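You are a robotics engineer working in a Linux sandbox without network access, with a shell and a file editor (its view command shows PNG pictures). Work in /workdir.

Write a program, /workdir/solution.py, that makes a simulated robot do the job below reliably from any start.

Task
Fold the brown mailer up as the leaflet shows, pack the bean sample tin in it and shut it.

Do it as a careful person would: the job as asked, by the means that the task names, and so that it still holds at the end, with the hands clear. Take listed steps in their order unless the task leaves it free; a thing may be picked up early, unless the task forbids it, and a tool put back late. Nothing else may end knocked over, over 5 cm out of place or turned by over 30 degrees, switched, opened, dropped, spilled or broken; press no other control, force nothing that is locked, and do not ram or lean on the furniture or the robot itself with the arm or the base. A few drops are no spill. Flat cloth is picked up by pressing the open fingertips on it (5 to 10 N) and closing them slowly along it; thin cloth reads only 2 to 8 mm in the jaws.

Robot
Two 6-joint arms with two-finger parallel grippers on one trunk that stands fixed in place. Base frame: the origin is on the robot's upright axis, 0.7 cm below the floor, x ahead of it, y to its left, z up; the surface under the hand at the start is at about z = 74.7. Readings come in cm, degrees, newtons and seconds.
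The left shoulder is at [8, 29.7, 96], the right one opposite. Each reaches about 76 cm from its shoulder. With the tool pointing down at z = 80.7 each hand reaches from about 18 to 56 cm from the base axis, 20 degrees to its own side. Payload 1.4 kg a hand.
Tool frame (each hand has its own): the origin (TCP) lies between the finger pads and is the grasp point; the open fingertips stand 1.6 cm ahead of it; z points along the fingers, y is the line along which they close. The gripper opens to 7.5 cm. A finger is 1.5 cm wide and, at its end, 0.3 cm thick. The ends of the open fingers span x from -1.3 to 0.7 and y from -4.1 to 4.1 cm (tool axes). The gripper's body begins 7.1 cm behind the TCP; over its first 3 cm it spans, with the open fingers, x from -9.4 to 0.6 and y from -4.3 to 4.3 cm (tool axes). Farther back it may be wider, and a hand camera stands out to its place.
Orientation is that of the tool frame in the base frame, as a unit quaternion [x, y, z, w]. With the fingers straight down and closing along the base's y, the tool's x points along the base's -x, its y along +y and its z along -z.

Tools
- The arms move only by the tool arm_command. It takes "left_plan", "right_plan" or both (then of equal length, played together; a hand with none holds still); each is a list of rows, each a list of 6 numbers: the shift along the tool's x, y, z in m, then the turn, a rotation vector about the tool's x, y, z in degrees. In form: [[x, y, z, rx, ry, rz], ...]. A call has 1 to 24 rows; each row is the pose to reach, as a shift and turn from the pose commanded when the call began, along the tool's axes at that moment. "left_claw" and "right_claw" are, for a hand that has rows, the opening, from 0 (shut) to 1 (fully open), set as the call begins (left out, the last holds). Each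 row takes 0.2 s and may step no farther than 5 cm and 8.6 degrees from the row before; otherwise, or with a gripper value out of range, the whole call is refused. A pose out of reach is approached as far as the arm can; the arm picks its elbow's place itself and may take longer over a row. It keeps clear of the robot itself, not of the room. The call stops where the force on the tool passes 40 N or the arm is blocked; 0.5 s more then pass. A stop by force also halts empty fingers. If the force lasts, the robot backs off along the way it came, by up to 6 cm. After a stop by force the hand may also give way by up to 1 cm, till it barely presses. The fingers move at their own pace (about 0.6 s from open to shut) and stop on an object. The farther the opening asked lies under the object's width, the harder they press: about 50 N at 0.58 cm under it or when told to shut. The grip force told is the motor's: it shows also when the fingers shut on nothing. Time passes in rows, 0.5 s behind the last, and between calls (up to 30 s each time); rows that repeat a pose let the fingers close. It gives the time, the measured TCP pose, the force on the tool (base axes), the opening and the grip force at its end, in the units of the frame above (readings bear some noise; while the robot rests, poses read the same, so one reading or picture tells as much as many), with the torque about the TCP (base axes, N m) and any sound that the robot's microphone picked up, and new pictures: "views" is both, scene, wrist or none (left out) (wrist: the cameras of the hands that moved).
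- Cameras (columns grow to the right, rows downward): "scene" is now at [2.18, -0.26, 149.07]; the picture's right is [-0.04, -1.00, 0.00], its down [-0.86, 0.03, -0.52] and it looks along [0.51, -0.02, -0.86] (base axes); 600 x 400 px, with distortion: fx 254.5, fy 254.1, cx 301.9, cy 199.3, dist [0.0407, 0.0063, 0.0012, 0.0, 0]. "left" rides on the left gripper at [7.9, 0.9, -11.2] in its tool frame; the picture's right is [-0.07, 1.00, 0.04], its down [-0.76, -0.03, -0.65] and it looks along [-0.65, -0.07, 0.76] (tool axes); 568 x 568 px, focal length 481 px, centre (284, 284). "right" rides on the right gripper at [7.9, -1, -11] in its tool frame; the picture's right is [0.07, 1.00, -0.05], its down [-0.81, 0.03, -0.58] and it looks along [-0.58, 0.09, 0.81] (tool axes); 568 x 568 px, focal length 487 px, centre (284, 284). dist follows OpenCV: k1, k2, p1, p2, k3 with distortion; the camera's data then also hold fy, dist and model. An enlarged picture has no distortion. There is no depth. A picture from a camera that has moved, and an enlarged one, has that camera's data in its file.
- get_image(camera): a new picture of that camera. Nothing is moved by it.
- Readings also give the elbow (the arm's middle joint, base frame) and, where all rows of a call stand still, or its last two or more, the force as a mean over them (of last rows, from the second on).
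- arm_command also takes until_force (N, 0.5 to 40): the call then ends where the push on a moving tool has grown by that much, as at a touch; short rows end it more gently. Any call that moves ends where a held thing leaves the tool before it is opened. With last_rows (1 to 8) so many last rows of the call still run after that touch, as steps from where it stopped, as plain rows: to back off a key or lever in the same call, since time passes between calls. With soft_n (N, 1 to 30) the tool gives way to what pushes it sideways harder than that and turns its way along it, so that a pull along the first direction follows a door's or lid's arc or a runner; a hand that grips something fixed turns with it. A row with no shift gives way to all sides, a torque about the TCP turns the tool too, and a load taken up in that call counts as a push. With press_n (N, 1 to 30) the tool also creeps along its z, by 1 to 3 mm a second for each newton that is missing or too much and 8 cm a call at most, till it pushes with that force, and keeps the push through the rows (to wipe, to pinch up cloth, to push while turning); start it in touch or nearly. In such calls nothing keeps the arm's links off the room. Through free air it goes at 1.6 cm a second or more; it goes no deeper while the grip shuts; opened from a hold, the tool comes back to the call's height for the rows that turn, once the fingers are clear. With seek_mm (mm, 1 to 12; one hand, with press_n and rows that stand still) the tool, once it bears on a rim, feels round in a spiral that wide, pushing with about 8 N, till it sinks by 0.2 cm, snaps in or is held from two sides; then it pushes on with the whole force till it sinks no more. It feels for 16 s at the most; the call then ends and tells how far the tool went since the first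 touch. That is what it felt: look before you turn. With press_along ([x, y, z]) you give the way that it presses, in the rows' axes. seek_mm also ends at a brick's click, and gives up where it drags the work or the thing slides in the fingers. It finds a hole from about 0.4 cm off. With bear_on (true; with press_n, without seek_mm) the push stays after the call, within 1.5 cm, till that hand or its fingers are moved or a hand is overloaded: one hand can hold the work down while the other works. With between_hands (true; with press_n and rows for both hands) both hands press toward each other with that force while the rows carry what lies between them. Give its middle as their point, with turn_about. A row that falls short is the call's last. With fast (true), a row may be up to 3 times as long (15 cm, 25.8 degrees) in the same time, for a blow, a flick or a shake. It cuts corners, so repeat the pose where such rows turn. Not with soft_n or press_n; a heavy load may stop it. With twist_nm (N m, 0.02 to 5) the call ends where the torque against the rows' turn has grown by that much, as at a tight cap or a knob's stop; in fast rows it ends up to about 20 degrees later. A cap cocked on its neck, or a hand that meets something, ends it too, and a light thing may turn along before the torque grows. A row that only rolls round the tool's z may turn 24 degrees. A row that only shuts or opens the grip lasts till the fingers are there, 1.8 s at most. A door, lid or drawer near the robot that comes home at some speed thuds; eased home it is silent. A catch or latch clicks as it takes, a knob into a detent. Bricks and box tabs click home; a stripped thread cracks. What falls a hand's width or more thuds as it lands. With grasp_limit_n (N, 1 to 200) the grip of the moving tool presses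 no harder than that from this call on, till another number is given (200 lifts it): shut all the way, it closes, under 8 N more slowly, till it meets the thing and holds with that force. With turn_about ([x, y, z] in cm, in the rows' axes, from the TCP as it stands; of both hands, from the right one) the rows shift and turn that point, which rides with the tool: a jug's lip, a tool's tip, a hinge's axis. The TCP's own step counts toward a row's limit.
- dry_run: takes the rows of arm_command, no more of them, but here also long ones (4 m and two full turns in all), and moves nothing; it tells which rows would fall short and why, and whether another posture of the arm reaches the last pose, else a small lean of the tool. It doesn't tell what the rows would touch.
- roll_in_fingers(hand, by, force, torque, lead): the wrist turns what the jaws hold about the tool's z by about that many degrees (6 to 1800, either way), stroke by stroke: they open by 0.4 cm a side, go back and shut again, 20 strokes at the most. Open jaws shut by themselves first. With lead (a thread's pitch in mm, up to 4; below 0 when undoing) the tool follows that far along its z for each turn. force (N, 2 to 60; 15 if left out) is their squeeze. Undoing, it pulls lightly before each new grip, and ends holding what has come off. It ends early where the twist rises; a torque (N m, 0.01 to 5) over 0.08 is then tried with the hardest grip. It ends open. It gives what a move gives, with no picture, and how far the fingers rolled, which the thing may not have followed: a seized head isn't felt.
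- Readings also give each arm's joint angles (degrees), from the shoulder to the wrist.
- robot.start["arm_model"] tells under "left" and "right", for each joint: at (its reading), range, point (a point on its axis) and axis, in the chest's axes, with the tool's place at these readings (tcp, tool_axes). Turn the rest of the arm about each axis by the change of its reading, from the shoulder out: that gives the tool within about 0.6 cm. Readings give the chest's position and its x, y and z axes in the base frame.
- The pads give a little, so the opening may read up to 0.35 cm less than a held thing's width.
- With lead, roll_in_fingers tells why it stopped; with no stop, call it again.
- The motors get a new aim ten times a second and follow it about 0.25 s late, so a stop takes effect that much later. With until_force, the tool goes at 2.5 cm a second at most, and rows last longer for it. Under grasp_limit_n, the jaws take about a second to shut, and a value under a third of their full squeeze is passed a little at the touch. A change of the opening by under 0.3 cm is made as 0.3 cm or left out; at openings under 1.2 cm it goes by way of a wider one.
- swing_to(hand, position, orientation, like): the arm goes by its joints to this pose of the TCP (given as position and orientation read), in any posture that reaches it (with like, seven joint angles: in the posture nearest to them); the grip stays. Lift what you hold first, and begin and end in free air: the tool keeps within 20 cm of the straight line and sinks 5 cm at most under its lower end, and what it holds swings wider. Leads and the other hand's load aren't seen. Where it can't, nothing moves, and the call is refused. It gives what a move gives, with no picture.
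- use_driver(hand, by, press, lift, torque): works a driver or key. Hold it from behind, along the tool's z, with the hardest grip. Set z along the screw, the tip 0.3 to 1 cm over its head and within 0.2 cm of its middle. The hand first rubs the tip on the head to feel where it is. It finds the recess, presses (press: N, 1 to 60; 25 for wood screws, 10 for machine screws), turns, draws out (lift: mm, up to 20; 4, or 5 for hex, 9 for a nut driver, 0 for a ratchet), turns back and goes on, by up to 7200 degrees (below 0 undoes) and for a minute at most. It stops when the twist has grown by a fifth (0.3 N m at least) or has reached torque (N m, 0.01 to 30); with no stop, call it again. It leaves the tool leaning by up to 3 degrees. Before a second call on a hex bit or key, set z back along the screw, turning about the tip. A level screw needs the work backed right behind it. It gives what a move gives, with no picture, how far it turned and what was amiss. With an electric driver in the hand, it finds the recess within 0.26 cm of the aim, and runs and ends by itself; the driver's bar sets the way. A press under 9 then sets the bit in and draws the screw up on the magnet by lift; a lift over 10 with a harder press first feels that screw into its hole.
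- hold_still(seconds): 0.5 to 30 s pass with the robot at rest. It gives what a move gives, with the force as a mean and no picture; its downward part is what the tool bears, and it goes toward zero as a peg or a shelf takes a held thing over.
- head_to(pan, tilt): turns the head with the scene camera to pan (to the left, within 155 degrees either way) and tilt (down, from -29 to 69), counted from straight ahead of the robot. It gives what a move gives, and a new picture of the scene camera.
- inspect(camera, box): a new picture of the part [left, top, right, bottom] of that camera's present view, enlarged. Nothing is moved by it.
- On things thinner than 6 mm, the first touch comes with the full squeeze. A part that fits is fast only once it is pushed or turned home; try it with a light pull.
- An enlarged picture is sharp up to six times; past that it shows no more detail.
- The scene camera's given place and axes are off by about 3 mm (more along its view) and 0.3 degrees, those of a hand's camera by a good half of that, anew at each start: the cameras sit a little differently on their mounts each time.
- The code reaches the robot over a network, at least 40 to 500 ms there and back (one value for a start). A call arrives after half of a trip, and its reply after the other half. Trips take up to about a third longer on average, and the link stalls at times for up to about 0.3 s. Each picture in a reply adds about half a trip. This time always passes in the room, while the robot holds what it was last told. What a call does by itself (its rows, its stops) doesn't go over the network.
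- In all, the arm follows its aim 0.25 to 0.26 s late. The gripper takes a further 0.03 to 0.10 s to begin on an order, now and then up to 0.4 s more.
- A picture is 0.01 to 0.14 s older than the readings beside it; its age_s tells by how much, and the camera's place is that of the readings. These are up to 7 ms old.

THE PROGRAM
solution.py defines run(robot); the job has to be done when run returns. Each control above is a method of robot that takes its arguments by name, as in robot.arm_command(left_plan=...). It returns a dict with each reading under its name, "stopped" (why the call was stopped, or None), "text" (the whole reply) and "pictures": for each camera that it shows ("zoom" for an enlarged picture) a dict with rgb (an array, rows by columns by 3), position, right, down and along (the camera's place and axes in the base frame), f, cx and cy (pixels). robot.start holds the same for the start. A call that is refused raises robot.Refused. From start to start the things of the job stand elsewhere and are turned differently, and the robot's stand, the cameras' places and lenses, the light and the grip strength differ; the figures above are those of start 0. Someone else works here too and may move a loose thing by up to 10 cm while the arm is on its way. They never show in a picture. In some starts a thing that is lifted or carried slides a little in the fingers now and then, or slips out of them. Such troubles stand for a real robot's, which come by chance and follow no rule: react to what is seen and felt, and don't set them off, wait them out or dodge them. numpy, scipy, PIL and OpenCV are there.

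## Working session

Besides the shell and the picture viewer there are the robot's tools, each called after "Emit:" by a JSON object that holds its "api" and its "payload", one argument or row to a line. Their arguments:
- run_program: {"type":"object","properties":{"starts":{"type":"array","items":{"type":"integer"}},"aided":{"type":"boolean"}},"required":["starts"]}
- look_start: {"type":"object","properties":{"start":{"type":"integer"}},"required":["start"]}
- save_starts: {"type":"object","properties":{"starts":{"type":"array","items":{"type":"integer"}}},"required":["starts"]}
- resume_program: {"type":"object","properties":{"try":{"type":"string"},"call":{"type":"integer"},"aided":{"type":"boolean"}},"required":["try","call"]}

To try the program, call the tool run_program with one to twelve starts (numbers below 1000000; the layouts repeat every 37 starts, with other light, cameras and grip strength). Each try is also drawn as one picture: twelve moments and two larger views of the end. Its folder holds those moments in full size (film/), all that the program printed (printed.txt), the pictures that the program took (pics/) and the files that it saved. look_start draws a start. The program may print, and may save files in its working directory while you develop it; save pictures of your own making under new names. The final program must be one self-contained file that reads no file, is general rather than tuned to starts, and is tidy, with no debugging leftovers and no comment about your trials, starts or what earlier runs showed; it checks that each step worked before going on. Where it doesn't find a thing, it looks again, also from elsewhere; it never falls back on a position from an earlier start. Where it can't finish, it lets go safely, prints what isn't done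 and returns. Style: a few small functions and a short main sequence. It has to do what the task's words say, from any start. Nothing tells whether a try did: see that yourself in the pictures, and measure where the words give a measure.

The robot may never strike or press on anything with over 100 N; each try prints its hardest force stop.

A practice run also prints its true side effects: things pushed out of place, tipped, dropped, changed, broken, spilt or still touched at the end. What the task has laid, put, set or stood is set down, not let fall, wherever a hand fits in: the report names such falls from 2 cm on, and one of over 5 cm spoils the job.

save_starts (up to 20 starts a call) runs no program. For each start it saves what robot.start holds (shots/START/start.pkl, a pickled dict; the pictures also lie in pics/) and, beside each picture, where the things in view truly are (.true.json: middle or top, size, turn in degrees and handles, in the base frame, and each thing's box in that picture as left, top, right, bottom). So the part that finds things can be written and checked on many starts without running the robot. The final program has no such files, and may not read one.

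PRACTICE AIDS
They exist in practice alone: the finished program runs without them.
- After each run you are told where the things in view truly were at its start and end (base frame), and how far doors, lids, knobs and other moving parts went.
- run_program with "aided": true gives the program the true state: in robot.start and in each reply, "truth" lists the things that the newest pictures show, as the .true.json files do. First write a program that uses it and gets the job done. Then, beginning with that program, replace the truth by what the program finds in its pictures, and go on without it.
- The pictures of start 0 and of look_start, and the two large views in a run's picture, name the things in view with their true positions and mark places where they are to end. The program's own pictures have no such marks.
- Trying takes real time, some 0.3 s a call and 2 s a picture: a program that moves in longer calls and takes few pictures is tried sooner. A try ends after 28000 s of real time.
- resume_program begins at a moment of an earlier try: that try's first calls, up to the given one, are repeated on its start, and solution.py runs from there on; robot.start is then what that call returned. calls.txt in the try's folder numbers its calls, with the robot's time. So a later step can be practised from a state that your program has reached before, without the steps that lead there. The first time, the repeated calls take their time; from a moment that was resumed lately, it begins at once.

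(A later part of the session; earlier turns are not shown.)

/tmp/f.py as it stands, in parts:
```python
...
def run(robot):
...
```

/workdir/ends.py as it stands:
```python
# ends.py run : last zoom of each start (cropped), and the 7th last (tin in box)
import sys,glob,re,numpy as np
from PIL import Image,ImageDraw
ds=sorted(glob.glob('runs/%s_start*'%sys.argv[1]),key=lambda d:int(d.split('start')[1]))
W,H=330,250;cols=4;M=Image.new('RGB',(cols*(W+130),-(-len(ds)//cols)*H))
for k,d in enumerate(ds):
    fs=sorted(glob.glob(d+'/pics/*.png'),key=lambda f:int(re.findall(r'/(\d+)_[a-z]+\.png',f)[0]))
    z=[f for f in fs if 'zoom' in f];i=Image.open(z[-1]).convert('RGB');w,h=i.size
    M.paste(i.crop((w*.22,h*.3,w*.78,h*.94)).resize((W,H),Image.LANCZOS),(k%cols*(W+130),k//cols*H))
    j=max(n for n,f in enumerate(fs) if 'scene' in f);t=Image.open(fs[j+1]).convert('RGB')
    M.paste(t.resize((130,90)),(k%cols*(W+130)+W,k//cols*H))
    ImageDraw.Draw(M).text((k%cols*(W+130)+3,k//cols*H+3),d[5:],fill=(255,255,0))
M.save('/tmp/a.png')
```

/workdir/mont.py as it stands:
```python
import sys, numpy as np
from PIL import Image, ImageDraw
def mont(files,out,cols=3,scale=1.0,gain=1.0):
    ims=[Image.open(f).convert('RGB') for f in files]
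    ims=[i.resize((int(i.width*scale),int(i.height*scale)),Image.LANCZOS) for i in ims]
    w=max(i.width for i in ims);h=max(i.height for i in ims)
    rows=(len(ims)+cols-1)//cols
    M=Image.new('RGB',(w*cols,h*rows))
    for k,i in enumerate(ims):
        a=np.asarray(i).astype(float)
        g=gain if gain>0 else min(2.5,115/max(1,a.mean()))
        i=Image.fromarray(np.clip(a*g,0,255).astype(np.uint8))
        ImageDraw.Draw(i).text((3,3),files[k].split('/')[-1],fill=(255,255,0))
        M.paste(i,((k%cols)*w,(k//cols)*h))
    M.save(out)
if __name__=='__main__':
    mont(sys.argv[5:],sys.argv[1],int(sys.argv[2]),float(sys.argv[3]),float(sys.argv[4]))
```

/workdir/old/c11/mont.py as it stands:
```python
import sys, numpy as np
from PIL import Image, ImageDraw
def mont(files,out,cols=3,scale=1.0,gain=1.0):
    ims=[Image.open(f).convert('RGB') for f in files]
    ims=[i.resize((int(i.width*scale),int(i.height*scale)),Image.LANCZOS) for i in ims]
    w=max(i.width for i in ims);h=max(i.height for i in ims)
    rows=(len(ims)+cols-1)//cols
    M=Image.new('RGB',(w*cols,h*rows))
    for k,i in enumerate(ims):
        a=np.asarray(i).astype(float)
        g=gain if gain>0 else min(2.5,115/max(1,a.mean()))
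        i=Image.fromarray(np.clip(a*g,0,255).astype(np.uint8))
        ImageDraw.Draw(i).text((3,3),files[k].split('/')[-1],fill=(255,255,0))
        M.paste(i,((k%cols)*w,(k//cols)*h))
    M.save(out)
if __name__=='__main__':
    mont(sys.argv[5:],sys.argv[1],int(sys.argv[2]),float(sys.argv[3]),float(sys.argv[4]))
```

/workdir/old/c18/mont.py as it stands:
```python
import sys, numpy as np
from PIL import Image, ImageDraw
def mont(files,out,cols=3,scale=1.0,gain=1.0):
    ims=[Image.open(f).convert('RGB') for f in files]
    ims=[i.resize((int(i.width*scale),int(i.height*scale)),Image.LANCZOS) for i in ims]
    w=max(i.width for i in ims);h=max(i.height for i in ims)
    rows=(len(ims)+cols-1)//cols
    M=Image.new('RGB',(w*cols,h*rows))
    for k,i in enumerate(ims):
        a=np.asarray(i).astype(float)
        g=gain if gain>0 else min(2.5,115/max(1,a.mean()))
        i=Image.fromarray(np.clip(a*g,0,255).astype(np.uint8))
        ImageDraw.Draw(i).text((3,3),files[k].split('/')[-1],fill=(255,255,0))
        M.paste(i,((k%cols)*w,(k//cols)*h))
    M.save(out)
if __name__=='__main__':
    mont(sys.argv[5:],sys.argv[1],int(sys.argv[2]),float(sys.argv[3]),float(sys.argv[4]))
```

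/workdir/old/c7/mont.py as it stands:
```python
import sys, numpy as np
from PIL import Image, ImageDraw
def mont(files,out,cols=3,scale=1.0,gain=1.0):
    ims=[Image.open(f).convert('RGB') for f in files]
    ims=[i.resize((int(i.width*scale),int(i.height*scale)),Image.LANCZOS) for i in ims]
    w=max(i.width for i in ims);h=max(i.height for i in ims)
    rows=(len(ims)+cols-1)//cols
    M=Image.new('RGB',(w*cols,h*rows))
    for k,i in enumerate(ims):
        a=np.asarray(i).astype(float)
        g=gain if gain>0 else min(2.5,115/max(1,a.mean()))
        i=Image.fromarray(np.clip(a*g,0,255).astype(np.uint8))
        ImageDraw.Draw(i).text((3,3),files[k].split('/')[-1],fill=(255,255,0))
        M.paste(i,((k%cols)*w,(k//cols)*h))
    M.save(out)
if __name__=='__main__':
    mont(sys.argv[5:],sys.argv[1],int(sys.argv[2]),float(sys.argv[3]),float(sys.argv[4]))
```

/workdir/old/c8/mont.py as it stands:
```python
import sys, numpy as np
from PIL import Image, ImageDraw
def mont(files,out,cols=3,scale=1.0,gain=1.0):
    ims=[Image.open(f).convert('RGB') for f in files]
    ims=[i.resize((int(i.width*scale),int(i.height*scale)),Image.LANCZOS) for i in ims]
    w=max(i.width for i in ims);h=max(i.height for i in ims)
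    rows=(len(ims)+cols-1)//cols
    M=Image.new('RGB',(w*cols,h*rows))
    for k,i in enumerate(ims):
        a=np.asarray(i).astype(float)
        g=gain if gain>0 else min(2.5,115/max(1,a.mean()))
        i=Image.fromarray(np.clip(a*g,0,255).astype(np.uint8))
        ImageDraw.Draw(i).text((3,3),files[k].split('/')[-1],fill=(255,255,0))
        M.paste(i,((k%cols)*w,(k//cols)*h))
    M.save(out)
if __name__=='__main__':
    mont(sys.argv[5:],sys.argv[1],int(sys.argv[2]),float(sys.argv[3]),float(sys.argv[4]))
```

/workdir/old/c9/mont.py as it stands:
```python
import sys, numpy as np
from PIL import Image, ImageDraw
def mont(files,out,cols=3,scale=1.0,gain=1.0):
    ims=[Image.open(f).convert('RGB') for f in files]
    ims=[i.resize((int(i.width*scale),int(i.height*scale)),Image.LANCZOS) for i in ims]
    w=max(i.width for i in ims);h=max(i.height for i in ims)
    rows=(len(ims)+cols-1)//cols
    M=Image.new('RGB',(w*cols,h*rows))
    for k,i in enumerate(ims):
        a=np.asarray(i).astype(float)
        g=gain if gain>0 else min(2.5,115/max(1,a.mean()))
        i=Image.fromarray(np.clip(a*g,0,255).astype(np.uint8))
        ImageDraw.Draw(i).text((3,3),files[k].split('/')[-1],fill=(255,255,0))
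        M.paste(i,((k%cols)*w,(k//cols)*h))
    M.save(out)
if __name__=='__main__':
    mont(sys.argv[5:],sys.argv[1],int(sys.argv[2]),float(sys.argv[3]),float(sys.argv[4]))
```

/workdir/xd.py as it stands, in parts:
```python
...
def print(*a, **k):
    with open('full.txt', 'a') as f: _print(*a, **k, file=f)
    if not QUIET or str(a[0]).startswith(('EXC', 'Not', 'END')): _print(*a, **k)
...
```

Emit:
{"api": "run_program", "payload": {
  "starts": [30,31,32,33,34,35,36,164,149,1001,5017,70123]
}}

```text
start 30: the program ran to its end; ended at 2211 s after 849 calls; force stops 0; side effects: none; picture: runs/122_start30/film.png
truly, at the start (base frame, cm): brown mailer middle [35.2, 19.0, 74.8], turned -28.0 degrees; bean sample tin middle [72.9, 8.2, 76.3], turned 135.0 degrees; brown mailer inside top [35.4, 19.3, 74.9], turned -28.0 degrees; brown mailer left outer wall middle [22.8, 25.5, 74.8], turned to 0.0 degrees (shut 90.0, open 0.0); brown mailer left back ear middle [27.8, 33.8, 74.8], turned to 0.0 degrees (shut 90.0, open 0.0); brown mailer left wall top middle [19.8, 27.1, 74.8], turned to 0.0 degrees (shut 90.0, open 0.0); brown mailer back wall middle [39.8, 27.7, 74.8], turned to -0.0 degrees (shut 90.0, open 0.0); brown mailer front wall middle [30.7, 10.3, 74.8], turned to 0.0 degrees (shut 90.0, open 0.0); brown mailer left inner wall middle [16.7, 28.7, 74.8], turned to 0.0 degrees (shut 90.0, open 0.0); brown mailer left front ear middle [18.8, 16.7, 74.8], turned to -0.0 degrees (shut 90.0, open 0.0); brown mailer left lid wing middle [33.7, 41.9, 74.8], turned to 0.0 degrees (shut 90.0, open 0.0); brown mailer right front ear middle [42.7, 4.2, 74.8], turned to -0.0 degrees (shut 90.0, open 0.0); brown mailer lid middle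 [44.3, 36.2, 74.8], turned to -0.0 degrees (shut 90.0, open 0.0); brown mailer right back ear middle [51.7, 21.3, 74.8], turned to 0.0 degrees (shut 90.0, open 0.0); brown mailer right outer wall middle [47.6, 12.5, 74.8], turned to 0.0 degrees (shut 90.0, open 0.0); brown mailer right lid wing middle [55.0, 30.8, 74.8], turned to 0.0 degrees (shut 90.0, open 0.0)
truly, at the end (base frame, cm): brown mailer middle [43.2, 10.1, 74.8], turned -91.0 degrees
truly, parts that move: brown mailer left outer wall turns from 90 (shut) to 0 (open) degrees: 0 at the start, 0 to 90.5 on the way, 89.6 at the end; brown mailer left back ear turns from 90 (shut) to 0 (open) degrees: 0 at the start, -5.4 to 167.8 on the way, 89.6 at the end; brown mailer left wall top turns from 90 (shut) to 0 (open) degrees: 0 at the start, -0.3 to 99.3 on the way, 93.9 at the end; brown mailer back wall turns from 90 (shut) to 0 (open) degrees: -0 at the start, -0 to 138.9 on the way, 90.7 at the end; brown mailer front wall turns from 90 (shut) to 0 (open) degrees: 0 at the start, 0 to 92 on the way, 89.4 at the end; brown mailer left inner wall turns from 90 (shut) to 0 (open) degrees: 0 at the start, 0 to 101.8 on the way, 85.4 at the end; brown mailer left front ear turns from 90 (shut) to 0 (open) degrees: -0 at the start, -0 to 166.3 on the way, 89.6 at the end; brown mailer left lid wing turns from 90 (shut) to 0 (open) degrees: 0 at the start, 0 to 157.2 on the way, 89 at the end
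The tin is packed and the mailer is shut.

start 31: the program ran to its end; ended at 1850 s after 718 calls; force stops 0; side effects: none; picture: runs/122_start31/film.png
truly, at the start (base frame, cm): brown mailer middle [35.2, 1.5, 74.9], turned -38.0 degrees; bean sample tin middle [62.4, -2.9, 76.4], turned 138.0 degrees; brown mailer inside top [35.4, 1.8, 75.0], turned -38.0 degrees; brown mailer left back ear middle [30.6, 17.4, 74.9], turned to 0.0 degrees (shut 90.0, open 0.0); brown mailer left lid wing middle [37.9, 24.3, 74.9], turned to 0.0 degrees (shut 90.0, open 0.0); brown mailer back wall middle [41.3, 9.2, 74.9], turned to -0.0 degrees (shut 90.0, open 0.0); brown mailer lid middle [47.2, 16.7, 74.9], turned to -0.0 degrees (shut 90.0, open 0.0); brown mailer left outer wall middle [24.2, 10.2, 74.9], turned to 0.0 degrees (shut 90.0, open 0.0); brown mailer left wall top middle [21.5, 12.3, 74.9], turned to 0.0 degrees (shut 90.0, open 0.0); brown mailer left inner wall middle [18.8, 14.5, 74.9], turned to 0.0 degrees (shut 90.0, open 0.0); brown mailer front wall middle [29.1, -6.2, 74.9], turned to 0.0 degrees (shut 90.0, open 0.0); brown mailer right front ear middle [39.7, -14.5, 74.9], turned to -0.0 degrees (shut 90.0, open 0.0); brown mailer tuck flap middle [53.0, 24.0, 74.9], turned to -0.0 degrees (shut 90.0, open 0.0); brown mailer right outer wall middle [46.1, -7.2, 74.9], turned to 0.0 degrees (shut 90.0, open 0.0); brown mailer left front ear middle [18.6, 2.3, 74.9], turned to -0.0 degrees (shut 90.0, open 0.0); brown mailer right lid wing middle [56.8, 9.3, 74.9], turned to 0.0 degrees (shut 90.0, open 0.0)
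truly, at the end (base frame, cm): brown mailer middle [40.0, 2.3, 74.9], turned -92.0 degrees; bean sample tin middle [39.6, 2.3, 76.7], turned -92.0 degrees; brown mailer inside top [40.4, 2.3, 75.0], turned -92.0 degrees; leaflet middle [53.5, 55.1, 88.0], turned -23.0 degrees
truly, parts that move: brown mailer left back ear turns from 90 (shut) to 0 (open) degrees: 0 at the start, -5.9 to 172 on the way, 89.6 at the end; brown mailer left lid wing turns from 90 (shut) to 0 (open) degrees: 0 at the start, 0 to 165.3 on the way, 90.8 at the end; brown mailer back wall turns from 90 (shut) to 0 (open) degrees: -0 at the start, -0 to 139 on the way, 91.1 at the end; brown mailer lid turns from 90 (shut) to 0 (open) degrees: -0 at the start, -28.3 to 91 on the way, 90.9 at the end; brown mailer left outer wall turns from 90 (shut) to 0 (open) degrees: 0 at the start, 0 to 90.5 on the way, 89.6 at the end; brown mailer left wall top turns from 90 (shut) to 0 (open) degrees: 0 at the start, 0 to 105.8 on the way, 94.9 at the end; brown mailer left inner wall turns from 90 (shut) to 0 (open) degrees: 0 at the start, -2.2 to 106.4 on the way, 85.3 at the end; brown mailer front wall turns from 90 (shut) to 0 (open) degrees: 0 at the start, 0 to 92 on the way, 89.3 at the end
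The tin is packed and the mailer is shut.

start 32: the program ran to its end; ended at 1934 s after 726 calls; force stops 0; side effects: none; picture: runs/122_start32/film.png
truly, at the start (base frame, cm): brown mailer middle [32.9, -11.4, 75.0], turned -61.0 degrees; bean sample tin middle [72.7, -28.2, 76.5], turned -100.0 degrees; brown mailer inside top [33.3, -11.2, 75.1], turned -61.0 degrees; brown mailer left wall top middle [24.6, 4.0, 75.0], turned to 0.0 degrees (shut 90.0, open 0.0); brown mailer left outer wall middle [26.2, 0.9, 75.0], turned to 0.0 degrees (shut 90.0, open 0.0); brown mailer left inner wall middle [22.9, 7.0, 75.0], turned to 0.0 degrees (shut 90.0, open 0.0); brown mailer right front ear middle [30.9, -27.8, 75.0], turned to -0.0 degrees (shut 90.0, open 0.0); brown mailer left back ear middle [35.0, 5.1, 75.0], turned to 0.0 degrees (shut 90.0, open 0.0); brown mailer left front ear middle [18.0, -4.2, 75.0], turned to -0.0 degrees (shut 90.0, open 0.0); brown mailer right outer wall middle [39.6, -23.7, 75.0], turned to 0.0 degrees (shut 90.0, open 0.0); brown mailer front wall middle [24.3, -16.0, 75.0], turned to 0.0 degrees (shut 90.0, open 0.0); brown mailer right wall top middle [41.3, -26.7, 75.0], turned to 0.0 degrees (shut 90.0, open 0.0); brown mailer right inner wall middle [42.9, -29.7, 75.0], turned to 0.0 degrees (shut 90.0, open 0.0); brown mailer back wall middle [41.6, -6.7, 75.0], turned to -0.0 degrees (shut 90.0, open 0.0); brown mailer left lid wing middle [44.4, 8.6, 75.0], turned to 0.0 degrees (shut 90.0, open 0.0); brown mailer right back ear middle [47.9, -18.6, 75.0], turned to 0.0 degrees (shut 90.0, open 0.0)
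truly, at the end (base frame, cm): brown mailer middle [42.0, -5.3, 75.0], turned -88.0 degrees
truly, parts that move: brown mailer left wall top turns from 90 (shut) to 0 (open) degrees: 0 at the start, -0.3 to 107.6 on the way, 91.9 at the end; brown mailer left outer wall turns from 90 (shut) to 0 (open) degrees: 0 at the start, 0 to 90.5 on the way, 89.6 at the end; brown mailer left inner wall turns from 90 (shut) to 0 (open) degrees: 0 at the start, 0 to 108.9 on the way, 87.4 at the end; brown mailer right front ear turns from 90 (shut) to 0 (open) degrees: -0 at the start, -0 to 168.4 on the way, 89.6 at the end; brown mailer left back ear turns from 90 (shut) to 0 (open) degrees: 0 at the start, -5.9 to 171.9 on the way, 89.6 at the end; brown mailer left front ear turns from 90 (shut) to 0 (open) degrees: -0 at the start, -0 to 167 on the way, 89.6 at the end; brown mailer right outer wall turns from 90 (shut) to 0 (open) degrees: 0 at the start, 0 to 90.8 on the way, 89.6 at the end; brown mailer front wall turns from 90 (shut) to 0 (open) degrees: 0 at the start, 0 to 92 on the way, 89.4 at the end
Trying to pack the tin: the tin slipped or met something
Trying to fold the right wing: the right hand strayed from its way
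The tin is packed and the mailer is shut.

start 33: the program ran to its end; ended at 2024 s after 798 calls; force stops 0; side effects: none; picture: runs/122_start33/film.png
truly, at the start (base frame, cm): brown mailer middle [36.9, 14.0, 73.5], turned -40.0 degrees; bean sample tin middle [64.8, -6.8, 75.1], turned -17.0 degrees; brown mailer inside top [37.2, 14.3, 73.7], turned -40.0 degrees; brown mailer left back ear middle [32.9, 30.1, 73.5], turned to 0.0 degrees (shut 90.0, open 0.0); brown mailer left outer wall middle [26.2, 23.1, 73.5], turned to 0.0 degrees (shut 90.0, open 0.0); brown mailer left wall top middle [23.6, 25.3, 73.5], turned to 0.0 degrees (shut 90.0, open 0.0); brown mailer left inner wall middle [21.0, 27.6, 73.5], turned to 0.0 degrees (shut 90.0, open 0.0); brown mailer back wall middle [43.3, 21.5, 73.5], turned to -0.0 degrees (shut 90.0, open 0.0); brown mailer left lid wing middle [40.4, 36.8, 73.5], turned to 0.0 degrees (shut 90.0, open 0.0); brown mailer left front ear middle [20.4, 15.4, 73.5], turned to -0.0 degrees (shut 90.0, open 0.0); brown mailer lid middle [49.5, 28.8, 73.5], turned to -0.0 degrees (shut 90.0, open 0.0); brown mailer front wall middle [30.6, 6.6, 73.5], turned to 0.0 degrees (shut 90.0, open 0.0); brown mailer right back ear middle [53.4, 12.6, 73.5], turned to 0.0 degrees (shut 90.0, open 0.0); brown mailer tuck flap middle [55.5, 35.9, 73.5], turned to -0.0 degrees (shut 90.0, open 0.0); brown mailer right outer wall middle [47.6, 4.9, 73.5], turned to 0.0 degrees (shut 90.0, open 0.0); brown mailer right lid wing middle [58.8, 21.1, 73.5], turned to 0.0 degrees (shut 90.0, open 0.0)
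truly, at the end (base frame, cm): brown mailer middle [42.3, 2.5, 73.5], turned -88.0 degrees; bean sample tin middle [41.8, 1.8, 75.4], turned 93.0 degrees
truly, parts that move: brown mailer left back ear turns from 90 (shut) to 0 (open) degrees: 0 at the start, -6.1 to 172 on the way, 89.6 at the end; brown mailer left outer wall turns from 90 (shut) to 0 (open) degrees: 0 at the start, 0 to 90.5 on the way, 89.6 at the end; brown mailer left wall top turns from 90 (shut) to 0 (open) degrees: 0 at the start, -0.3 to 99.3 on the way, 93.4 at the end; brown mailer left inner wall turns from 90 (shut) to 0 (open) degrees: 0 at the start, 0 to 111.6 on the way, 85.9 at the end; brown mailer back wall turns from 90 (shut) to 0 (open) degrees: -0 at the start, -0 to 138.7 on the way, 91.1 at the end; brown mailer left lid wing turns from 90 (shut) to 0 (open) degrees: 0 at the start, 0 to 167 on the way, 92.8 at the end; brown mailer left front ear turns from 90 (shut) to 0 (open) degrees: -0 at the start, -0 to 166.1 on the way, 89.6 at the end; brown mailer lid turns from 90 (shut) to 0 (open) degrees: -0 at the start, -28.1 to 90.9 on the way, 90.9 at the end
The tin is packed and the mailer is shut.

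start 34: the program ran to its end; ended at 1941 s after 770 calls; force stops 0; side effects: none; picture: runs/122_start34/film.png
truly, at the start (base frame, cm): brown mailer middle [30.1, 10.5, 74.2], turned -88.0 degrees; bean sample tin middle [50.7, -14.0, 75.7], turned -169.0 degrees; brown mailer inside top [30.5, 10.6, 74.3], turned -88.0 degrees; brown mailer left outer wall middle [29.6, 24.5, 74.2], turned to 0.0 degrees (shut 90.0, open 0.0); brown mailer left back ear middle [39.3, 24.4, 74.2], turned to 0.0 degrees (shut 90.0, open 0.0); brown mailer left wall top middle [29.4, 28.0, 74.2], turned to 0.0 degrees (shut 90.0, open 0.0); brown mailer left inner wall middle [29.3, 31.4, 74.2], turned to 0.0 degrees (shut 90.0, open 0.0); brown mailer back wall middle [40.0, 10.9, 74.2], turned to -0.0 degrees (shut 90.0, open 0.0); brown mailer left front ear middle [19.9, 23.6, 74.2], turned to -0.0 degrees (shut 90.0, open 0.0); brown mailer left lid wing middle [49.3, 23.4, 74.2], turned to 0.0 degrees (shut 90.0, open 0.0); brown mailer front wall middle [20.4, 10.1, 74.2], turned to 0.0 degrees (shut 90.0, open 0.0); brown mailer lid middle [49.6, 11.3, 74.2], turned to -0.0 degrees (shut 90.0, open 0.0); brown mailer right back ear middle [40.4, -2.5, 74.2], turned to 0.0 degrees (shut 90.0, open 0.0); brown mailer right outer wall middle [30.7, -3.4, 74.2], turned to 0.0 degrees (shut 90.0, open 0.0); brown mailer tuck flap middle [58.9, 11.7, 74.2], turned to -0.0 degrees (shut 90.0, open 0.0); brown mailer right lid wing middle [50.2, -0.7, 74.2], turned to 0.0 degrees (shut 90.0, open 0.0)
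truly, at the end (base frame, cm): brown mailer middle [41.4, 7.7, 74.2], turned -94.0 degrees
truly, parts that move: brown mailer left outer wall turns from 90 (shut) to 0 (open) degrees: 0 at the start, 0 to 90.4 on the way, 89.6 at the end; brown mailer left back ear turns from 90 (shut) to 0 (open) degrees: 0 at the start, -8.4 to 168.1 on the way, 89.6 at the end; brown mailer left wall top turns from 90 (shut) to 0 (open) degrees: 0 at the start, -0.3 to 98.5 on the way, 94.9 at the end; brown mailer left inner wall turns from 90 (shut) to 0 (open) degrees: 0 at the start, 0 to 109 on the way, 85.4 at the end; brown mailer back wall turns from 90 (shut) to 0 (open) degrees: -0 at the start, -0 to 135.8 on the way, 90.7 at the end; brown mailer left front ear turns from 90 (shut) to 0 (open) degrees: -0 at the start, -0 to 166.4 on the way, 89.6 at the end; brown mailer left lid wing turns from 90 (shut) to 0 (open) degrees: 0 at the start, -9.4 to 161 on the way, 90 at the end; brown mailer front wall turns from 90 (shut) to 0 (open) degrees: 0 at the start, 0 to 92 on the way, 89.3 at the end
Trying to raise the front and back wall: could not fold the back
The tin is packed and the mailer is shut.

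start 35: the program ran to its end; ended at 1890 s after 738 calls; force stops 1, the hardest at 42 N; side effects: none; picture: runs/122_start35/film.png
truly, at the start (base frame, cm): brown mailer middle [33.4, 11.9, 73.9], turned -33.0 degrees; bean sample tin middle [69.3, -0.8, 75.4], turned -4.0 degrees; brown mailer inside top [33.7, 12.2, 74.0], turned -33.0 degrees; brown mailer back wall middle [38.8, 20.2, 73.9], turned to -0.0 degrees (shut 90.0, open 0.0); brown mailer lid middle [44.0, 28.3, 73.9], turned to -0.0 degrees (shut 90.0, open 0.0); brown mailer left back ear middle [27.3, 27.3, 73.9], turned to 0.0 degrees (shut 90.0, open 0.0); brown mailer left lid wing middle [33.9, 34.9, 73.9], turned to 0.0 degrees (shut 90.0, open 0.0); brown mailer left outer wall middle [21.7, 19.5, 73.9], turned to 0.0 degrees (shut 90.0, open 0.0); brown mailer right back ear middle [50.0, 12.7, 73.9], turned to 0.0 degrees (shut 90.0, open 0.0); brown mailer tuck flap middle [49.0, 36.1, 73.9], turned to -0.0 degrees (shut 90.0, open 0.0); brown mailer left wall top middle [18.7, 21.4, 73.9], turned to 0.0 degrees (shut 90.0, open 0.0); brown mailer right lid wing middle [54.2, 21.9, 73.9], turned to 0.0 degrees (shut 90.0, open 0.0); brown mailer left inner wall middle [15.9, 23.2, 73.9], turned to 0.0 degrees (shut 90.0, open 0.0); brown mailer right outer wall middle [45.2, 4.3, 73.9], turned to 0.0 degrees (shut 90.0, open 0.0); brown mailer front wall middle [28.2, 3.7, 73.9], turned to 0.0 degrees (shut 90.0, open 0.0); brown mailer left front ear middle [16.9, 11.1, 73.9], turned to -0.0 degrees (shut 90.0, open 0.0)
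truly, at the end (base frame, cm): brown mailer middle [41.1, 8.3, 73.9], turned -94.0 degrees; brown mailer inside top [41.5, 8.2, 74.0], turned -94.0 degrees
truly, parts that move: brown mailer back wall turns from 90 (shut) to 0 (open) degrees: -0 at the start, -0 to 138.6 on the way, 90.6 at the end; brown mailer lid turns from 90 (shut) to 0 (open) degrees: -0 at the start, -24.9 to 91.5 on the way, 91.4 at the end; brown mailer left back ear turns from 90 (shut) to 0 (open) degrees: 0 at the start, -5.1 to 142.6 on the way, 89.6 at the end; brown mailer left lid wing turns from 90 (shut) to 0 (open) degrees: 0 at the start, -10.2 to 162.3 on the way, 88.4 at the end; brown mailer left outer wall turns from 90 (shut) to 0 (open) degrees: 0 at the start, 0 to 90.4 on the way, 89.6 at the end; brown mailer right back ear turns from 90 (shut) to 0 (open) degrees: 0 at the start, -1.2 to 164.9 on the way, 89.6 at the end; brown mailer tuck flap turns from 90 (shut) to 0 (open) degrees: -0 at the start, -0.2 to 113.7 on the way, 88.1 at the end; brown mailer left wall top turns from 90 (shut) to 0 (open) degrees: 0 at the start, -0.3 to 102.2 on the way, 94.9 at the end
The tin is packed and the mailer is shut.

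start 36: the program ran to its end; ended at 1864 s after 719 calls; force stops 0; side effects: none; picture: runs/122_start36/film.png
truly, at the start (base frame, cm): brown mailer middle [24.4, 19.7, 73.6], turned -38.0 degrees; bean sample tin middle [56.8, 13.8, 75.1], turned 160.0 degrees; brown mailer inside top [24.7, 20.0, 73.7], turned -38.0 degrees; brown mailer lid middle [36.3, 35.1, 73.6], turned to -0.0 degrees (shut 90.0, open 0.0); brown mailer left lid wing middle [26.9, 42.6, 73.6], turned to 0.0 degrees (shut 90.0, open 0.0); brown mailer back wall middle [30.5, 27.5, 73.6], turned to -0.0 degrees (shut 90.0, open 0.0); brown mailer left back ear middle [19.7, 35.6, 73.6], turned to 0.0 degrees (shut 90.0, open 0.0); brown mailer tuck flap middle [42.0, 42.4, 73.6], turned to -0.0 degrees (shut 90.0, open 0.0); brown mailer right lid wing middle [46.0, 27.8, 73.6], turned to 0.0 degrees (shut 90.0, open 0.0); brown mailer right back ear middle [41.0, 19.1, 73.6], turned to 0.0 degrees (shut 90.0, open 0.0); brown mailer right outer wall middle [35.5, 11.1, 73.6], turned to 0.0 degrees (shut 90.0, open 0.0); brown mailer front wall middle [18.4, 12.0, 73.6], turned to 0.0 degrees (shut 90.0, open 0.0); brown mailer right wall top middle [38.3, 9.0, 73.6], turned to 0.0 degrees (shut 90.0, open 0.0); brown mailer right inner wall middle [41.0, 6.9, 73.6], turned to 0.0 degrees (shut 90.0, open 0.0); brown mailer right front ear middle [29.2, 3.8, 73.6], turned to -0.0 degrees (shut 90.0, open 0.0); leaflet middle [61.0, 56.7, 86.7], turned -45.0 degrees
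truly, at the end (base frame, cm): brown mailer middle [40.6, 10.7, 73.6], turned -92.0 degrees; bean sample tin middle [40.1, 9.5, 75.4], turned -92.0 degrees; brown mailer inside top [41.0, 10.6, 73.7], turned -92.0 degrees
truly, parts that move: brown mailer lid turns from 90 (shut) to 0 (open) degrees: -0 at the start, -28.6 to 91.5 on the way, 91.4 at the end; brown mailer left lid wing turns from 90 (shut) to 0 (open) degrees: 0 at the start, -12 to 162.1 on the way, 90.3 at the end; brown mailer back wall turns from 90 (shut) to 0 (open) degrees: -0 at the start, -0 to 138 on the way, 90.7 at the end; brown mailer left back ear turns from 90 (shut) to 0 (open) degrees: 0 at the start, -4.1 to 171.1 on the way, 89.6 at the end; brown mailer tuck flap turns from 90 (shut) to 0 (open) degrees: -0 at the start, -0 to 115.5 on the way, 88.2 at the end; brown mailer right lid wing turns from 90 (shut) to 0 (open) degrees: 0 at the start, 0 to 166.5 on the way, 92.1 at the end; brown mailer right back ear turns from 90 (shut) to 0 (open) degrees: 0 at the start, -1.3 to 160.9 on the way, 89.6 at the end; brown mailer right outer wall turns from 90 (shut) to 0 (open) degrees: 0 at the start, 0 to 90.4 on the way, 89.6 at the end
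The tin is packed and the mailer is shut.

start 164: the program ran to its end; ended at 1806 s after 725 calls; force stops 0; side effects: none; picture: runs/122_start164/film.png
truly, at the start (base frame, cm): brown mailer middle [29.7, 18.2, 74.0], turned -30.0 degrees; bean sample tin middle [66.8, 13.7, 75.6], turned 26.0 degrees; brown mailer inside top [29.9, 18.5, 74.2], turned -30.0 degrees; brown mailer lid middle [39.4, 35.0, 74.0], turned to -0.0 degrees (shut 90.0, open 0.0); brown mailer left lid wing middle [29.0, 41.2, 74.0], turned to 0.0 degrees (shut 90.0, open 0.0); brown mailer back wall middle [34.6, 26.7, 74.0], turned to -0.0 degrees (shut 90.0, open 0.0); brown mailer left back ear middle [22.8, 33.3, 74.0], turned to 0.0 degrees (shut 90.0, open 0.0); brown mailer tuck flap middle [44.0, 43.1, 74.0], turned to -0.0 degrees (shut 90.0, open 0.0); brown mailer right lid wing middle [49.9, 29.1, 74.0], turned to 0.0 degrees (shut 90.0, open 0.0); brown mailer right back ear middle [46.2, 19.8, 74.0], turned to 0.0 degrees (shut 90.0, open 0.0); brown mailer left outer wall middle [17.6, 25.1, 74.0], turned to 0.0 degrees (shut 90.0, open 0.0); leaflet middle [56.5, 54.7, 87.1], turned -37.0 degrees; brown mailer right outer wall middle [41.8, 11.2, 74.0], turned to 0.0 degrees (shut 90.0, open 0.0); brown mailer front wall middle [24.8, 9.7, 74.0], turned to 0.0 degrees (shut 90.0, open 0.0); brown mailer right wall top middle [44.9, 9.4, 74.0], turned to 0.0 degrees (shut 90.0, open 0.0); brown mailer right inner wall middle [47.8, 7.7, 74.0], turned to 0.0 degrees (shut 90.0, open 0.0)
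truly, at the end (base frame, cm): brown mailer middle [42.6, 8.0, 74.0], turned -87.0 degrees
truly, parts that move: brown mailer lid turns from 90 (shut) to 0 (open) degrees: -0 at the start, -27 to 91.3 on the way, 91.3 at the end; brown mailer left lid wing turns from 90 (shut) to 0 (open) degrees: 0 at the start, -0.6 to 158.6 on the way, 89 at the end; brown mailer back wall turns from 90 (shut) to 0 (open) degrees: -0 at the start, -0 to 138.5 on the way, 90.7 at the end; brown mailer left back ear turns from 90 (shut) to 0 (open) degrees: 0 at the start, -4.6 to 171.2 on the way, 89.6 at the end; brown mailer tuck flap turns from 90 (shut) to 0 (open) degrees: -0 at the start, -0.5 to 119 on the way, 88.3 at the end; brown mailer right lid wing turns from 90 (shut) to 0 (open) degrees: 0 at the start, 0 to 162.6 on the way, 91.9 at the end; brown mailer right back ear turns from 90 (shut) to 0 (open) degrees: 0 at the start, -1.3 to 161.7 on the way, 89.6 at the end; brown mailer left outer wall turns from 90 (shut) to 0 (open) degrees: 0 at the start, 0 to 90.5 on the way, 89.6 at the end
The tin is packed and the mailer is shut.

start 149: the program ran to its end; ended at 2084 s after 790 calls; force stops 0; side effects: none; picture: runs/122_start149/film.png
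truly, at the start (base frame, cm): brown mailer middle [41.1, 19.9, 73.7], turned -22.0 degrees; bean sample tin middle [69.8, 0.4, 75.2], turned -65.0 degrees; brown mailer inside top [41.3, 20.3, 73.8], turned -22.0 degrees; brown mailer left back ear middle [32.3, 34.0, 73.7], turned to 0.0 degrees (shut 90.0, open 0.0); brown mailer back wall middle [44.9, 29.0, 73.7], turned to -0.0 degrees (shut 90.0, open 0.0); brown mailer left lid wing middle [37.4, 42.6, 73.7], turned to 0.0 degrees (shut 90.0, open 0.0); brown mailer lid middle [48.5, 37.9, 73.7], turned to -0.0 degrees (shut 90.0, open 0.0); brown mailer left outer wall middle [28.2, 25.2, 73.7], turned to 0.0 degrees (shut 90.0, open 0.0); brown mailer left wall top middle [25.0, 26.5, 73.7], turned to 0.0 degrees (shut 90.0, open 0.0); brown mailer left inner wall middle [21.8, 27.8, 73.7], turned to 0.0 degrees (shut 90.0, open 0.0); brown mailer tuck flap middle [52.0, 46.5, 73.7], turned to -0.0 degrees (shut 90.0, open 0.0); brown mailer right back ear middle [57.3, 23.7, 73.7], turned to 0.0 degrees (shut 90.0, open 0.0); brown mailer right lid wing middle [59.7, 33.4, 73.7], turned to 0.0 degrees (shut 90.0, open 0.0); brown mailer left front ear middle [25.0, 16.1, 73.7], turned to -0.0 degrees (shut 90.0, open 0.0); brown mailer front wall middle [37.4, 10.8, 73.7], turned to 0.0 degrees (shut 90.0, open 0.0); brown mailer right outer wall middle [54.1, 14.6, 73.7], turned to 0.0 degrees (shut 90.0, open 0.0)
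truly, at the end (base frame, cm): brown mailer middle [41.5, 8.3, 73.7], turned -94.0 degrees; bean sample tin middle [40.9, 8.7, 75.5], turned -94.0 degrees; brown mailer inside top [41.9, 8.3, 73.8], turned -94.0 degrees
truly, parts that move: brown mailer left back ear turns from 90 (shut) to 0 (open) degrees: 0 at the start, -8.3 to 172 on the way, 89.6 at the end; brown mailer back wall turns from 90 (shut) to 0 (open) degrees: -0 at the start, -0 to 136.2 on the way, 90.9 at the end; brown mailer left lid wing turns from 90 (shut) to 0 (open) degrees: 0 at the start, -13.4 to 161.5 on the way, 91.4 at the end; brown mailer lid turns from 90 (shut) to 0 (open) degrees: -0 at the start, -28.2 to 91.2 on the way, 91.2 at the end; brown mailer left outer wall turns from 90 (shut) to 0 (open) degrees: 0 at the start, 0 to 90.5 on the way, 89.6 at the end; brown mailer left wall top turns from 90 (shut) to 0 (open) degrees: 0 at the start, -0.3 to 107.7 on the way, 94.9 at the end; brown mailer left inner wall turns from 90 (shut) to 0 (open) degrees: 0 at the start, 0 to 105.6 on the way, 84.5 at the end; brown mailer tuck flap turns from 90 (shut) to 0 (open) degrees: -0 at the start, -0 to 114.1 on the way, 88.4 at the end
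Trying to fold the left wing: the left hand strayed from its way
The tin is packed and the mailer is shut.

start 1001: the program ran to its end; ended at 2148 s after 783 calls; force stops 1, the hardest at 41 N; side effects: none; picture: runs/122_start1001/film.png
truly, at the start (base frame, cm): brown mailer middle [27.5, 22.9, 73.8], turned -75.0 degrees; bean sample tin middle [63.4, 22.1, 75.4], turned 79.0 degrees; brown mailer inside top [27.9, 23.0, 74.0], turned -75.0 degrees; brown mailer left back ear middle [33.3, 38.5, 73.8], turned to 0.0 degrees (shut 90.0, open 0.0); brown mailer right inner wall middle [33.0, 2.7, 73.8], turned to 0.0 degrees (shut 90.0, open 0.0); brown mailer right wall top middle [32.1, 6.0, 73.8], turned to 0.0 degrees (shut 90.0, open 0.0); brown mailer right front ear middle [21.7, 7.4, 73.8], turned to -0.0 degrees (shut 90.0, open 0.0); brown mailer right outer wall middle [31.2, 9.4, 73.8], turned to 0.0 degrees (shut 90.0, open 0.0); brown mailer left outer wall middle [23.9, 36.4, 73.8], turned to 0.0 degrees (shut 90.0, open 0.0); brown mailer left wall top middle [22.9, 39.8, 73.8], turned to 0.0 degrees (shut 90.0, open 0.0); brown mailer left lid wing middle [43.3, 39.7, 73.8], turned to 0.0 degrees (shut 90.0, open 0.0); brown mailer left inner wall middle [22.1, 43.1, 73.8], turned to 0.0 degrees (shut 90.0, open 0.0); brown mailer back wall middle [37.0, 25.5, 73.8], turned to -0.0 degrees (shut 90.0, open 0.0); brown mailer right back ear middle [40.4, 12.4, 73.8], turned to 0.0 degrees (shut 90.0, open 0.0); brown mailer lid middle [46.3, 28.0, 73.8], turned to -0.0 degrees (shut 90.0, open 0.0); brown mailer front wall middle [18.1, 20.3, 73.8], turned to 0.0 degrees (shut 90.0, open 0.0)
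truly, at the end (base frame, cm): brown mailer middle [41.0, 9.8, 73.9], turned -92.0 degrees; bean sample tin middle [40.8, 8.5, 75.7], turned 90.0 degrees; brown mailer inside top [41.4, 9.8, 74.0], turned -92.0 degrees; leaflet middle [43.8, 64.9, 87.0], turned -28.0 degrees
truly, parts that move: brown mailer left back ear turns from 90 (shut) to 0 (open) degrees: 0 at the start, -4.7 to 172 on the way, 89.6 at the end; brown mailer right inner wall turns from 90 (shut) to 0 (open) degrees: 0 at the start, -0.5 to 109.4 on the way, 88.4 at the end; brown mailer right wall top turns from 90 (shut) to 0 (open) degrees: 0 at the start, -0.6 to 105.9 on the way, 90.9 at the end; brown mailer right front ear turns from 90 (shut) to 0 (open) degrees: -0 at the start, -0.1 to 167.7 on the way, 89.6 at the end; brown mailer right outer wall turns from 90 (shut) to 0 (open) degrees: 0 at the start, 0 to 90.4 on the way, 89.6 at the end; brown mailer left outer wall turns from 90 (shut) to 0 (open) degrees: 0 at the start, 0 to 90.5 on the way, 89.6 at the end; brown mailer left wall top turns from 90 (shut) to 0 (open) degrees: 0 at the start, -0.3 to 101.2 on the way, 94.9 at the end; brown mailer left lid wing turns from 90 (shut) to 0 (open) degrees: 0 at the start, -1.2 to 161.6 on the way, 90.9 at the end
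The tin is packed and the mailer is shut.

start 5017: the program ran to its end; ended at 1696 s after 697 calls; force stops 0; side effects: none; picture: runs/122_start5017/film.png
truly, at the start (base frame, cm): brown mailer middle [37.5, -1.2, 75.0], turned -77.0 degrees; bean sample tin middle [56.8, -26.8, 76.5], turned 118.0 degrees; brown mailer inside top [37.8, -1.1, 75.1], turned -77.0 degrees; brown mailer right front ear middle [31.1, -16.5, 75.0], turned to -0.0 degrees (shut 90.0, open 0.0); brown mailer right inner wall middle [42.2, -21.6, 75.0], turned to 0.0 degrees (shut 90.0, open 0.0); brown mailer right wall top middle [41.4, -18.2, 75.0], turned to 0.0 degrees (shut 90.0, open 0.0); brown mailer right outer wall middle [40.6, -14.8, 75.0], turned to 0.0 degrees (shut 90.0, open 0.0); brown mailer left inner wall middle [32.7, 19.2, 75.0], turned to 0.0 degrees (shut 90.0, open 0.0); brown mailer front wall middle [27.9, -3.4, 75.0], turned to 0.0 degrees (shut 90.0, open 0.0); brown mailer left wall top middle [33.5, 15.9, 75.0], turned to 0.0 degrees (shut 90.0, open 0.0); brown mailer right back ear middle [49.9, -12.1, 75.0], turned to 0.0 degrees (shut 90.0, open 0.0); brown mailer left outer wall middle [34.3, 12.5, 75.0], turned to 0.0 degrees (shut 90.0, open 0.0); brown mailer left back ear middle [43.8, 14.1, 75.0], turned to 0.0 degrees (shut 90.0, open 0.0); brown mailer left front ear middle [25.0, 9.8, 75.0], turned to -0.0 degrees (shut 90.0, open 0.0); brown mailer back wall middle [47.0, 1.0, 75.0], turned to -0.0 degrees (shut 90.0, open 0.0); brown mailer right lid wing middle [59.3, -8.5, 75.0], turned to 0.0 degrees (shut 90.0, open 0.0)
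truly, at the end (base frame, cm): 
truly, parts that move: brown mailer right front ear turns from 90 (shut) to 0 (open) degrees: -0 at the start, -0.3 to 168.5 on the way, 89.6 at the end; brown mailer right inner wall turns from 90 (shut) to 0 (open) degrees: 0 at the start, -0.1 to 111.4 on the way, 88.9 at the end; brown mailer right wall top turns from 90 (shut) to 0 (open) degrees: 0 at the start, 0 to 102.4 on the way, 90.4 at the end; brown mailer right outer wall turns from 90 (shut) to 0 (open) degrees: 0 at the start, 0 to 90.4 on the way, 89.6 at the end; brown mailer left inner wall turns from 90 (shut) to 0 (open) degrees: 0 at the start, 0 to 107.1 on the way, 85.3 at the end; brown mailer front wall turns from 90 (shut) to 0 (open) degrees: 0 at the start, 0 to 92 on the way, 89.4 at the end; brown mailer left wall top turns from 90 (shut) to 0 (open) degrees: 0 at the start, -0.3 to 101 on the way, 94.9 at the end; brown mailer right back ear turns from 90 (shut) to 0 (open) degrees: 0 at the start, -1.6 to 162.2 on the way, 89.6 at the end
The tin is packed and the mailer is shut.

start 70123: the program ran to its end; ended at 2035 s after 767 calls; force stops 0; side effects: none; picture: runs/122_start70123/film.png
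truly, at the start (base frame, cm): brown mailer middle [32.1, 0.8, 73.3], turned -41.0 degrees; bean sample tin middle [55.7, -23.4, 74.8], turned -167.0 degrees; brown mailer inside top [32.3, 1.1, 73.4], turned -41.0 degrees; brown mailer left outer wall middle [21.6, 10.1, 73.3], turned to 0.0 degrees (shut 90.0, open 0.0); brown mailer left wall top middle [18.9, 12.4, 73.3], turned to 0.0 degrees (shut 90.0, open 0.0); brown mailer front wall middle [25.6, -6.5, 73.3], turned to 0.0 degrees (shut 90.0, open 0.0); brown mailer back wall middle [38.6, 8.2, 73.3], turned to -0.0 degrees (shut 90.0, open 0.0); brown mailer left back ear middle [28.3, 17.0, 73.3], turned to 0.0 degrees (shut 90.0, open 0.0); brown mailer left inner wall middle [16.4, 14.6, 73.3], turned to 0.0 degrees (shut 90.0, open 0.0); brown mailer left lid wing middle [36.0, 23.5, 73.3], turned to 0.0 degrees (shut 90.0, open 0.0); brown mailer right outer wall middle [42.6, -8.4, 73.3], turned to 0.0 degrees (shut 90.0, open 0.0); brown mailer lid middle [44.9, 15.4, 73.3], turned to -0.0 degrees (shut 90.0, open 0.0); brown mailer right front ear middle [35.8, -15.4, 73.3], turned to -0.0 degrees (shut 90.0, open 0.0); brown mailer right back ear middle [48.6, -0.8, 73.3], turned to 0.0 degrees (shut 90.0, open 0.0); brown mailer right wall top middle [45.2, -10.7, 73.3], turned to 0.0 degrees (shut 90.0, open 0.0); brown mailer right lid wing middle [54.1, 7.6, 73.3], turned to 0.0 degrees (shut 90.0, open 0.0)
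truly, at the end (base frame, cm): brown mailer middle [40.8, -1.6, 73.3], turned -91.0 degrees; bean sample tin middle [40.3, -1.2, 75.1], turned -91.0 degrees; brown mailer inside top [41.2, -1.6, 73.4], turned -91.0 degrees
truly, parts that move: brown mailer left outer wall turns from 90 (shut) to 0 (open) degrees: 0 at the start, 0 to 90.5 on the way, 89.6 at the end; brown mailer left wall top turns from 90 (shut) to 0 (open) degrees: 0 at the start, -0.3 to 101.2 on the way, 91.6 at the end; brown mailer front wall turns from 90 (shut) to 0 (open) degrees: 0 at the start, 0 to 92 on the way, 89.4 at the end; brown mailer back wall turns from 90 (shut) to 0 (open) degrees: -0 at the start, -0 to 138.8 on the way, 90.9 at the end; brown mailer left back ear turns from 90 (shut) to 0 (open) degrees: 0 at the start, -5.8 to 170.9 on the way, 89.6 at the end; brown mailer left inner wall turns from 90 (shut) to 0 (open) degrees: 0 at the start, 0 to 111 on the way, 87.8 at the end; brown mailer left lid wing turns from 90 (shut) to 0 (open) degrees: 0 at the start, 0 to 159.1 on the way, 89.2 at the end; brown mailer right outer wall turns from 90 (shut) to 0 (open) degrees: 0 at the start, 0 to 90.4 on the way, 89.6 at the end
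Trying to fold the right wing: the right hand strayed from its way
The tin is packed and the mailer is shut.
```

```bash
cd /workdir && python ends.py 122; cmp solution.py runs/122_start30/solution.py && echo same
```

```text
same
```

View /tmp/a.png

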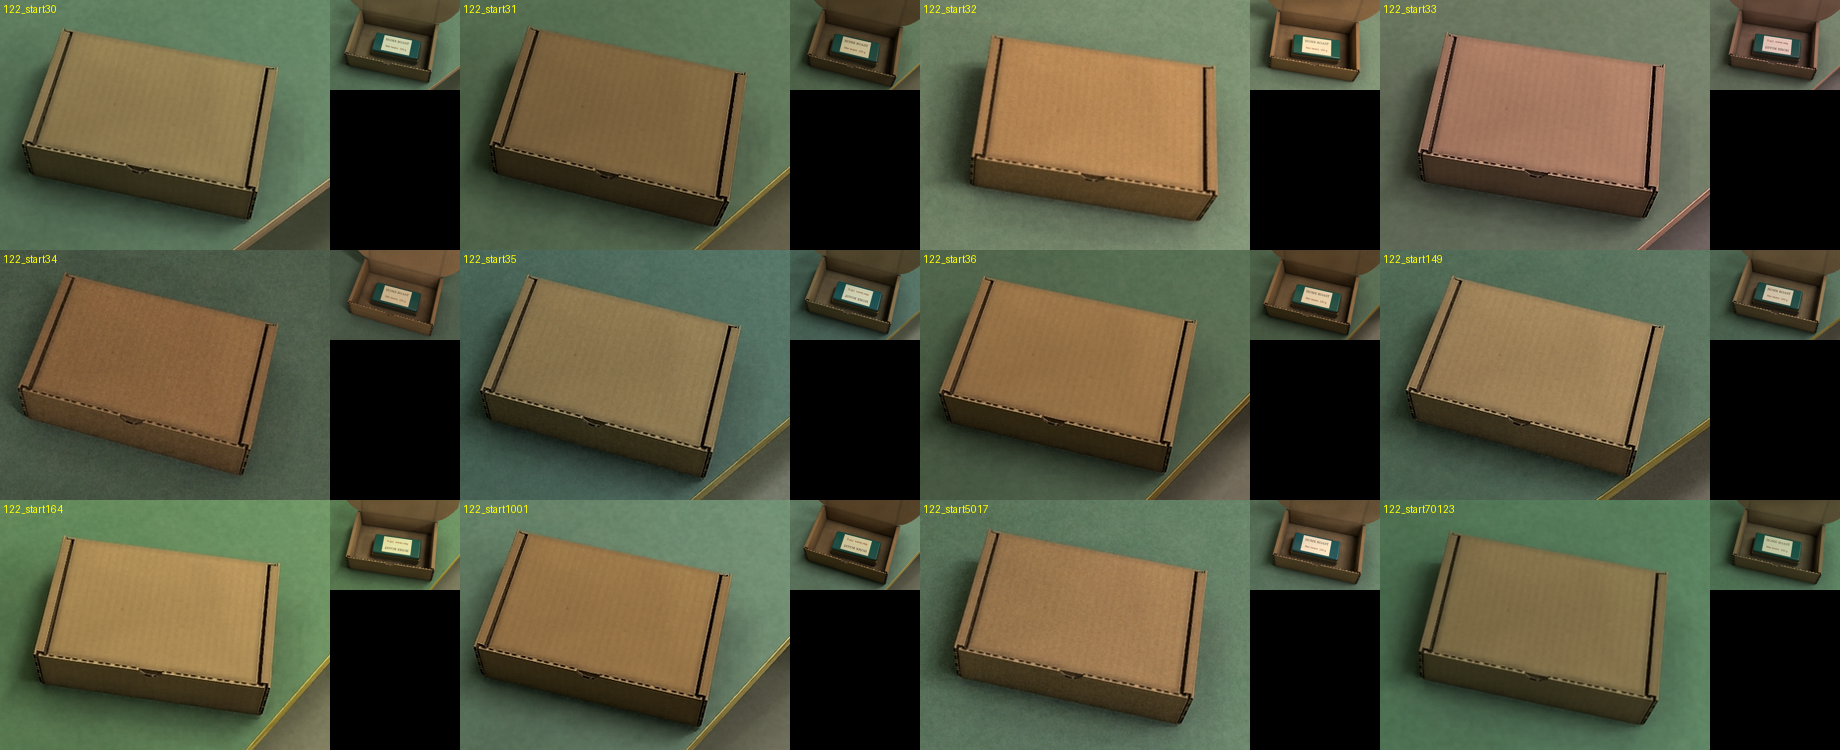

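```bash
cd /workdir && python - <<'E'
import glob,re,subprocess
fs=sorted(glob.glob('runs/122_start32/pics/*.png'),key=lambda f:int(re.findall(r'/(\d+)_[a-z]+\.png',f)[0]))
r=[n for n,f in enumerate(fs) if 'right' in f][-2:]
sel=fs[r[0]-1:r[1]+2][:8];print([f.split('/')[-1] for f in sel])
subprocess.run(['python','mont.py','/tmp/a.png','4','.42','1',*sel])
E
```

```text
['606_zoom.png', '610_right.png', '619_zoom.png', '620_scene.png', '621_zoom.png', '625_right.png', '636_zoom.png']
```

View /tmp/a.png

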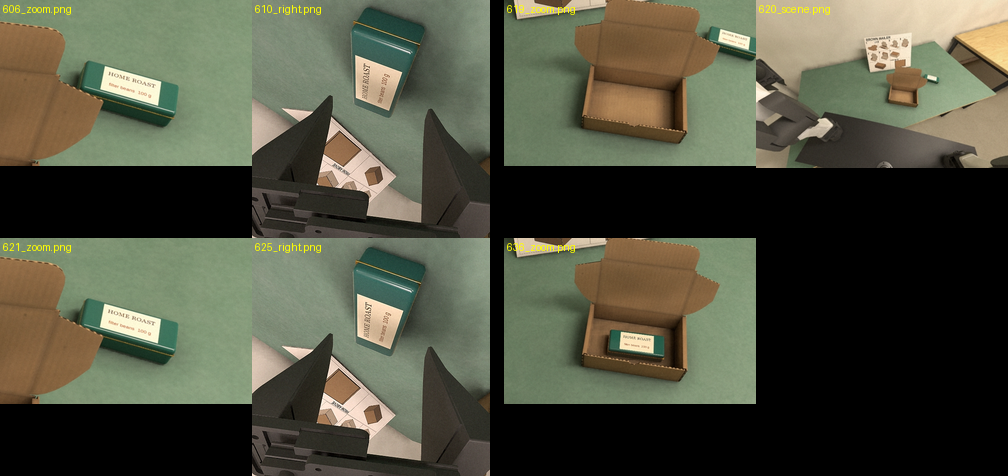

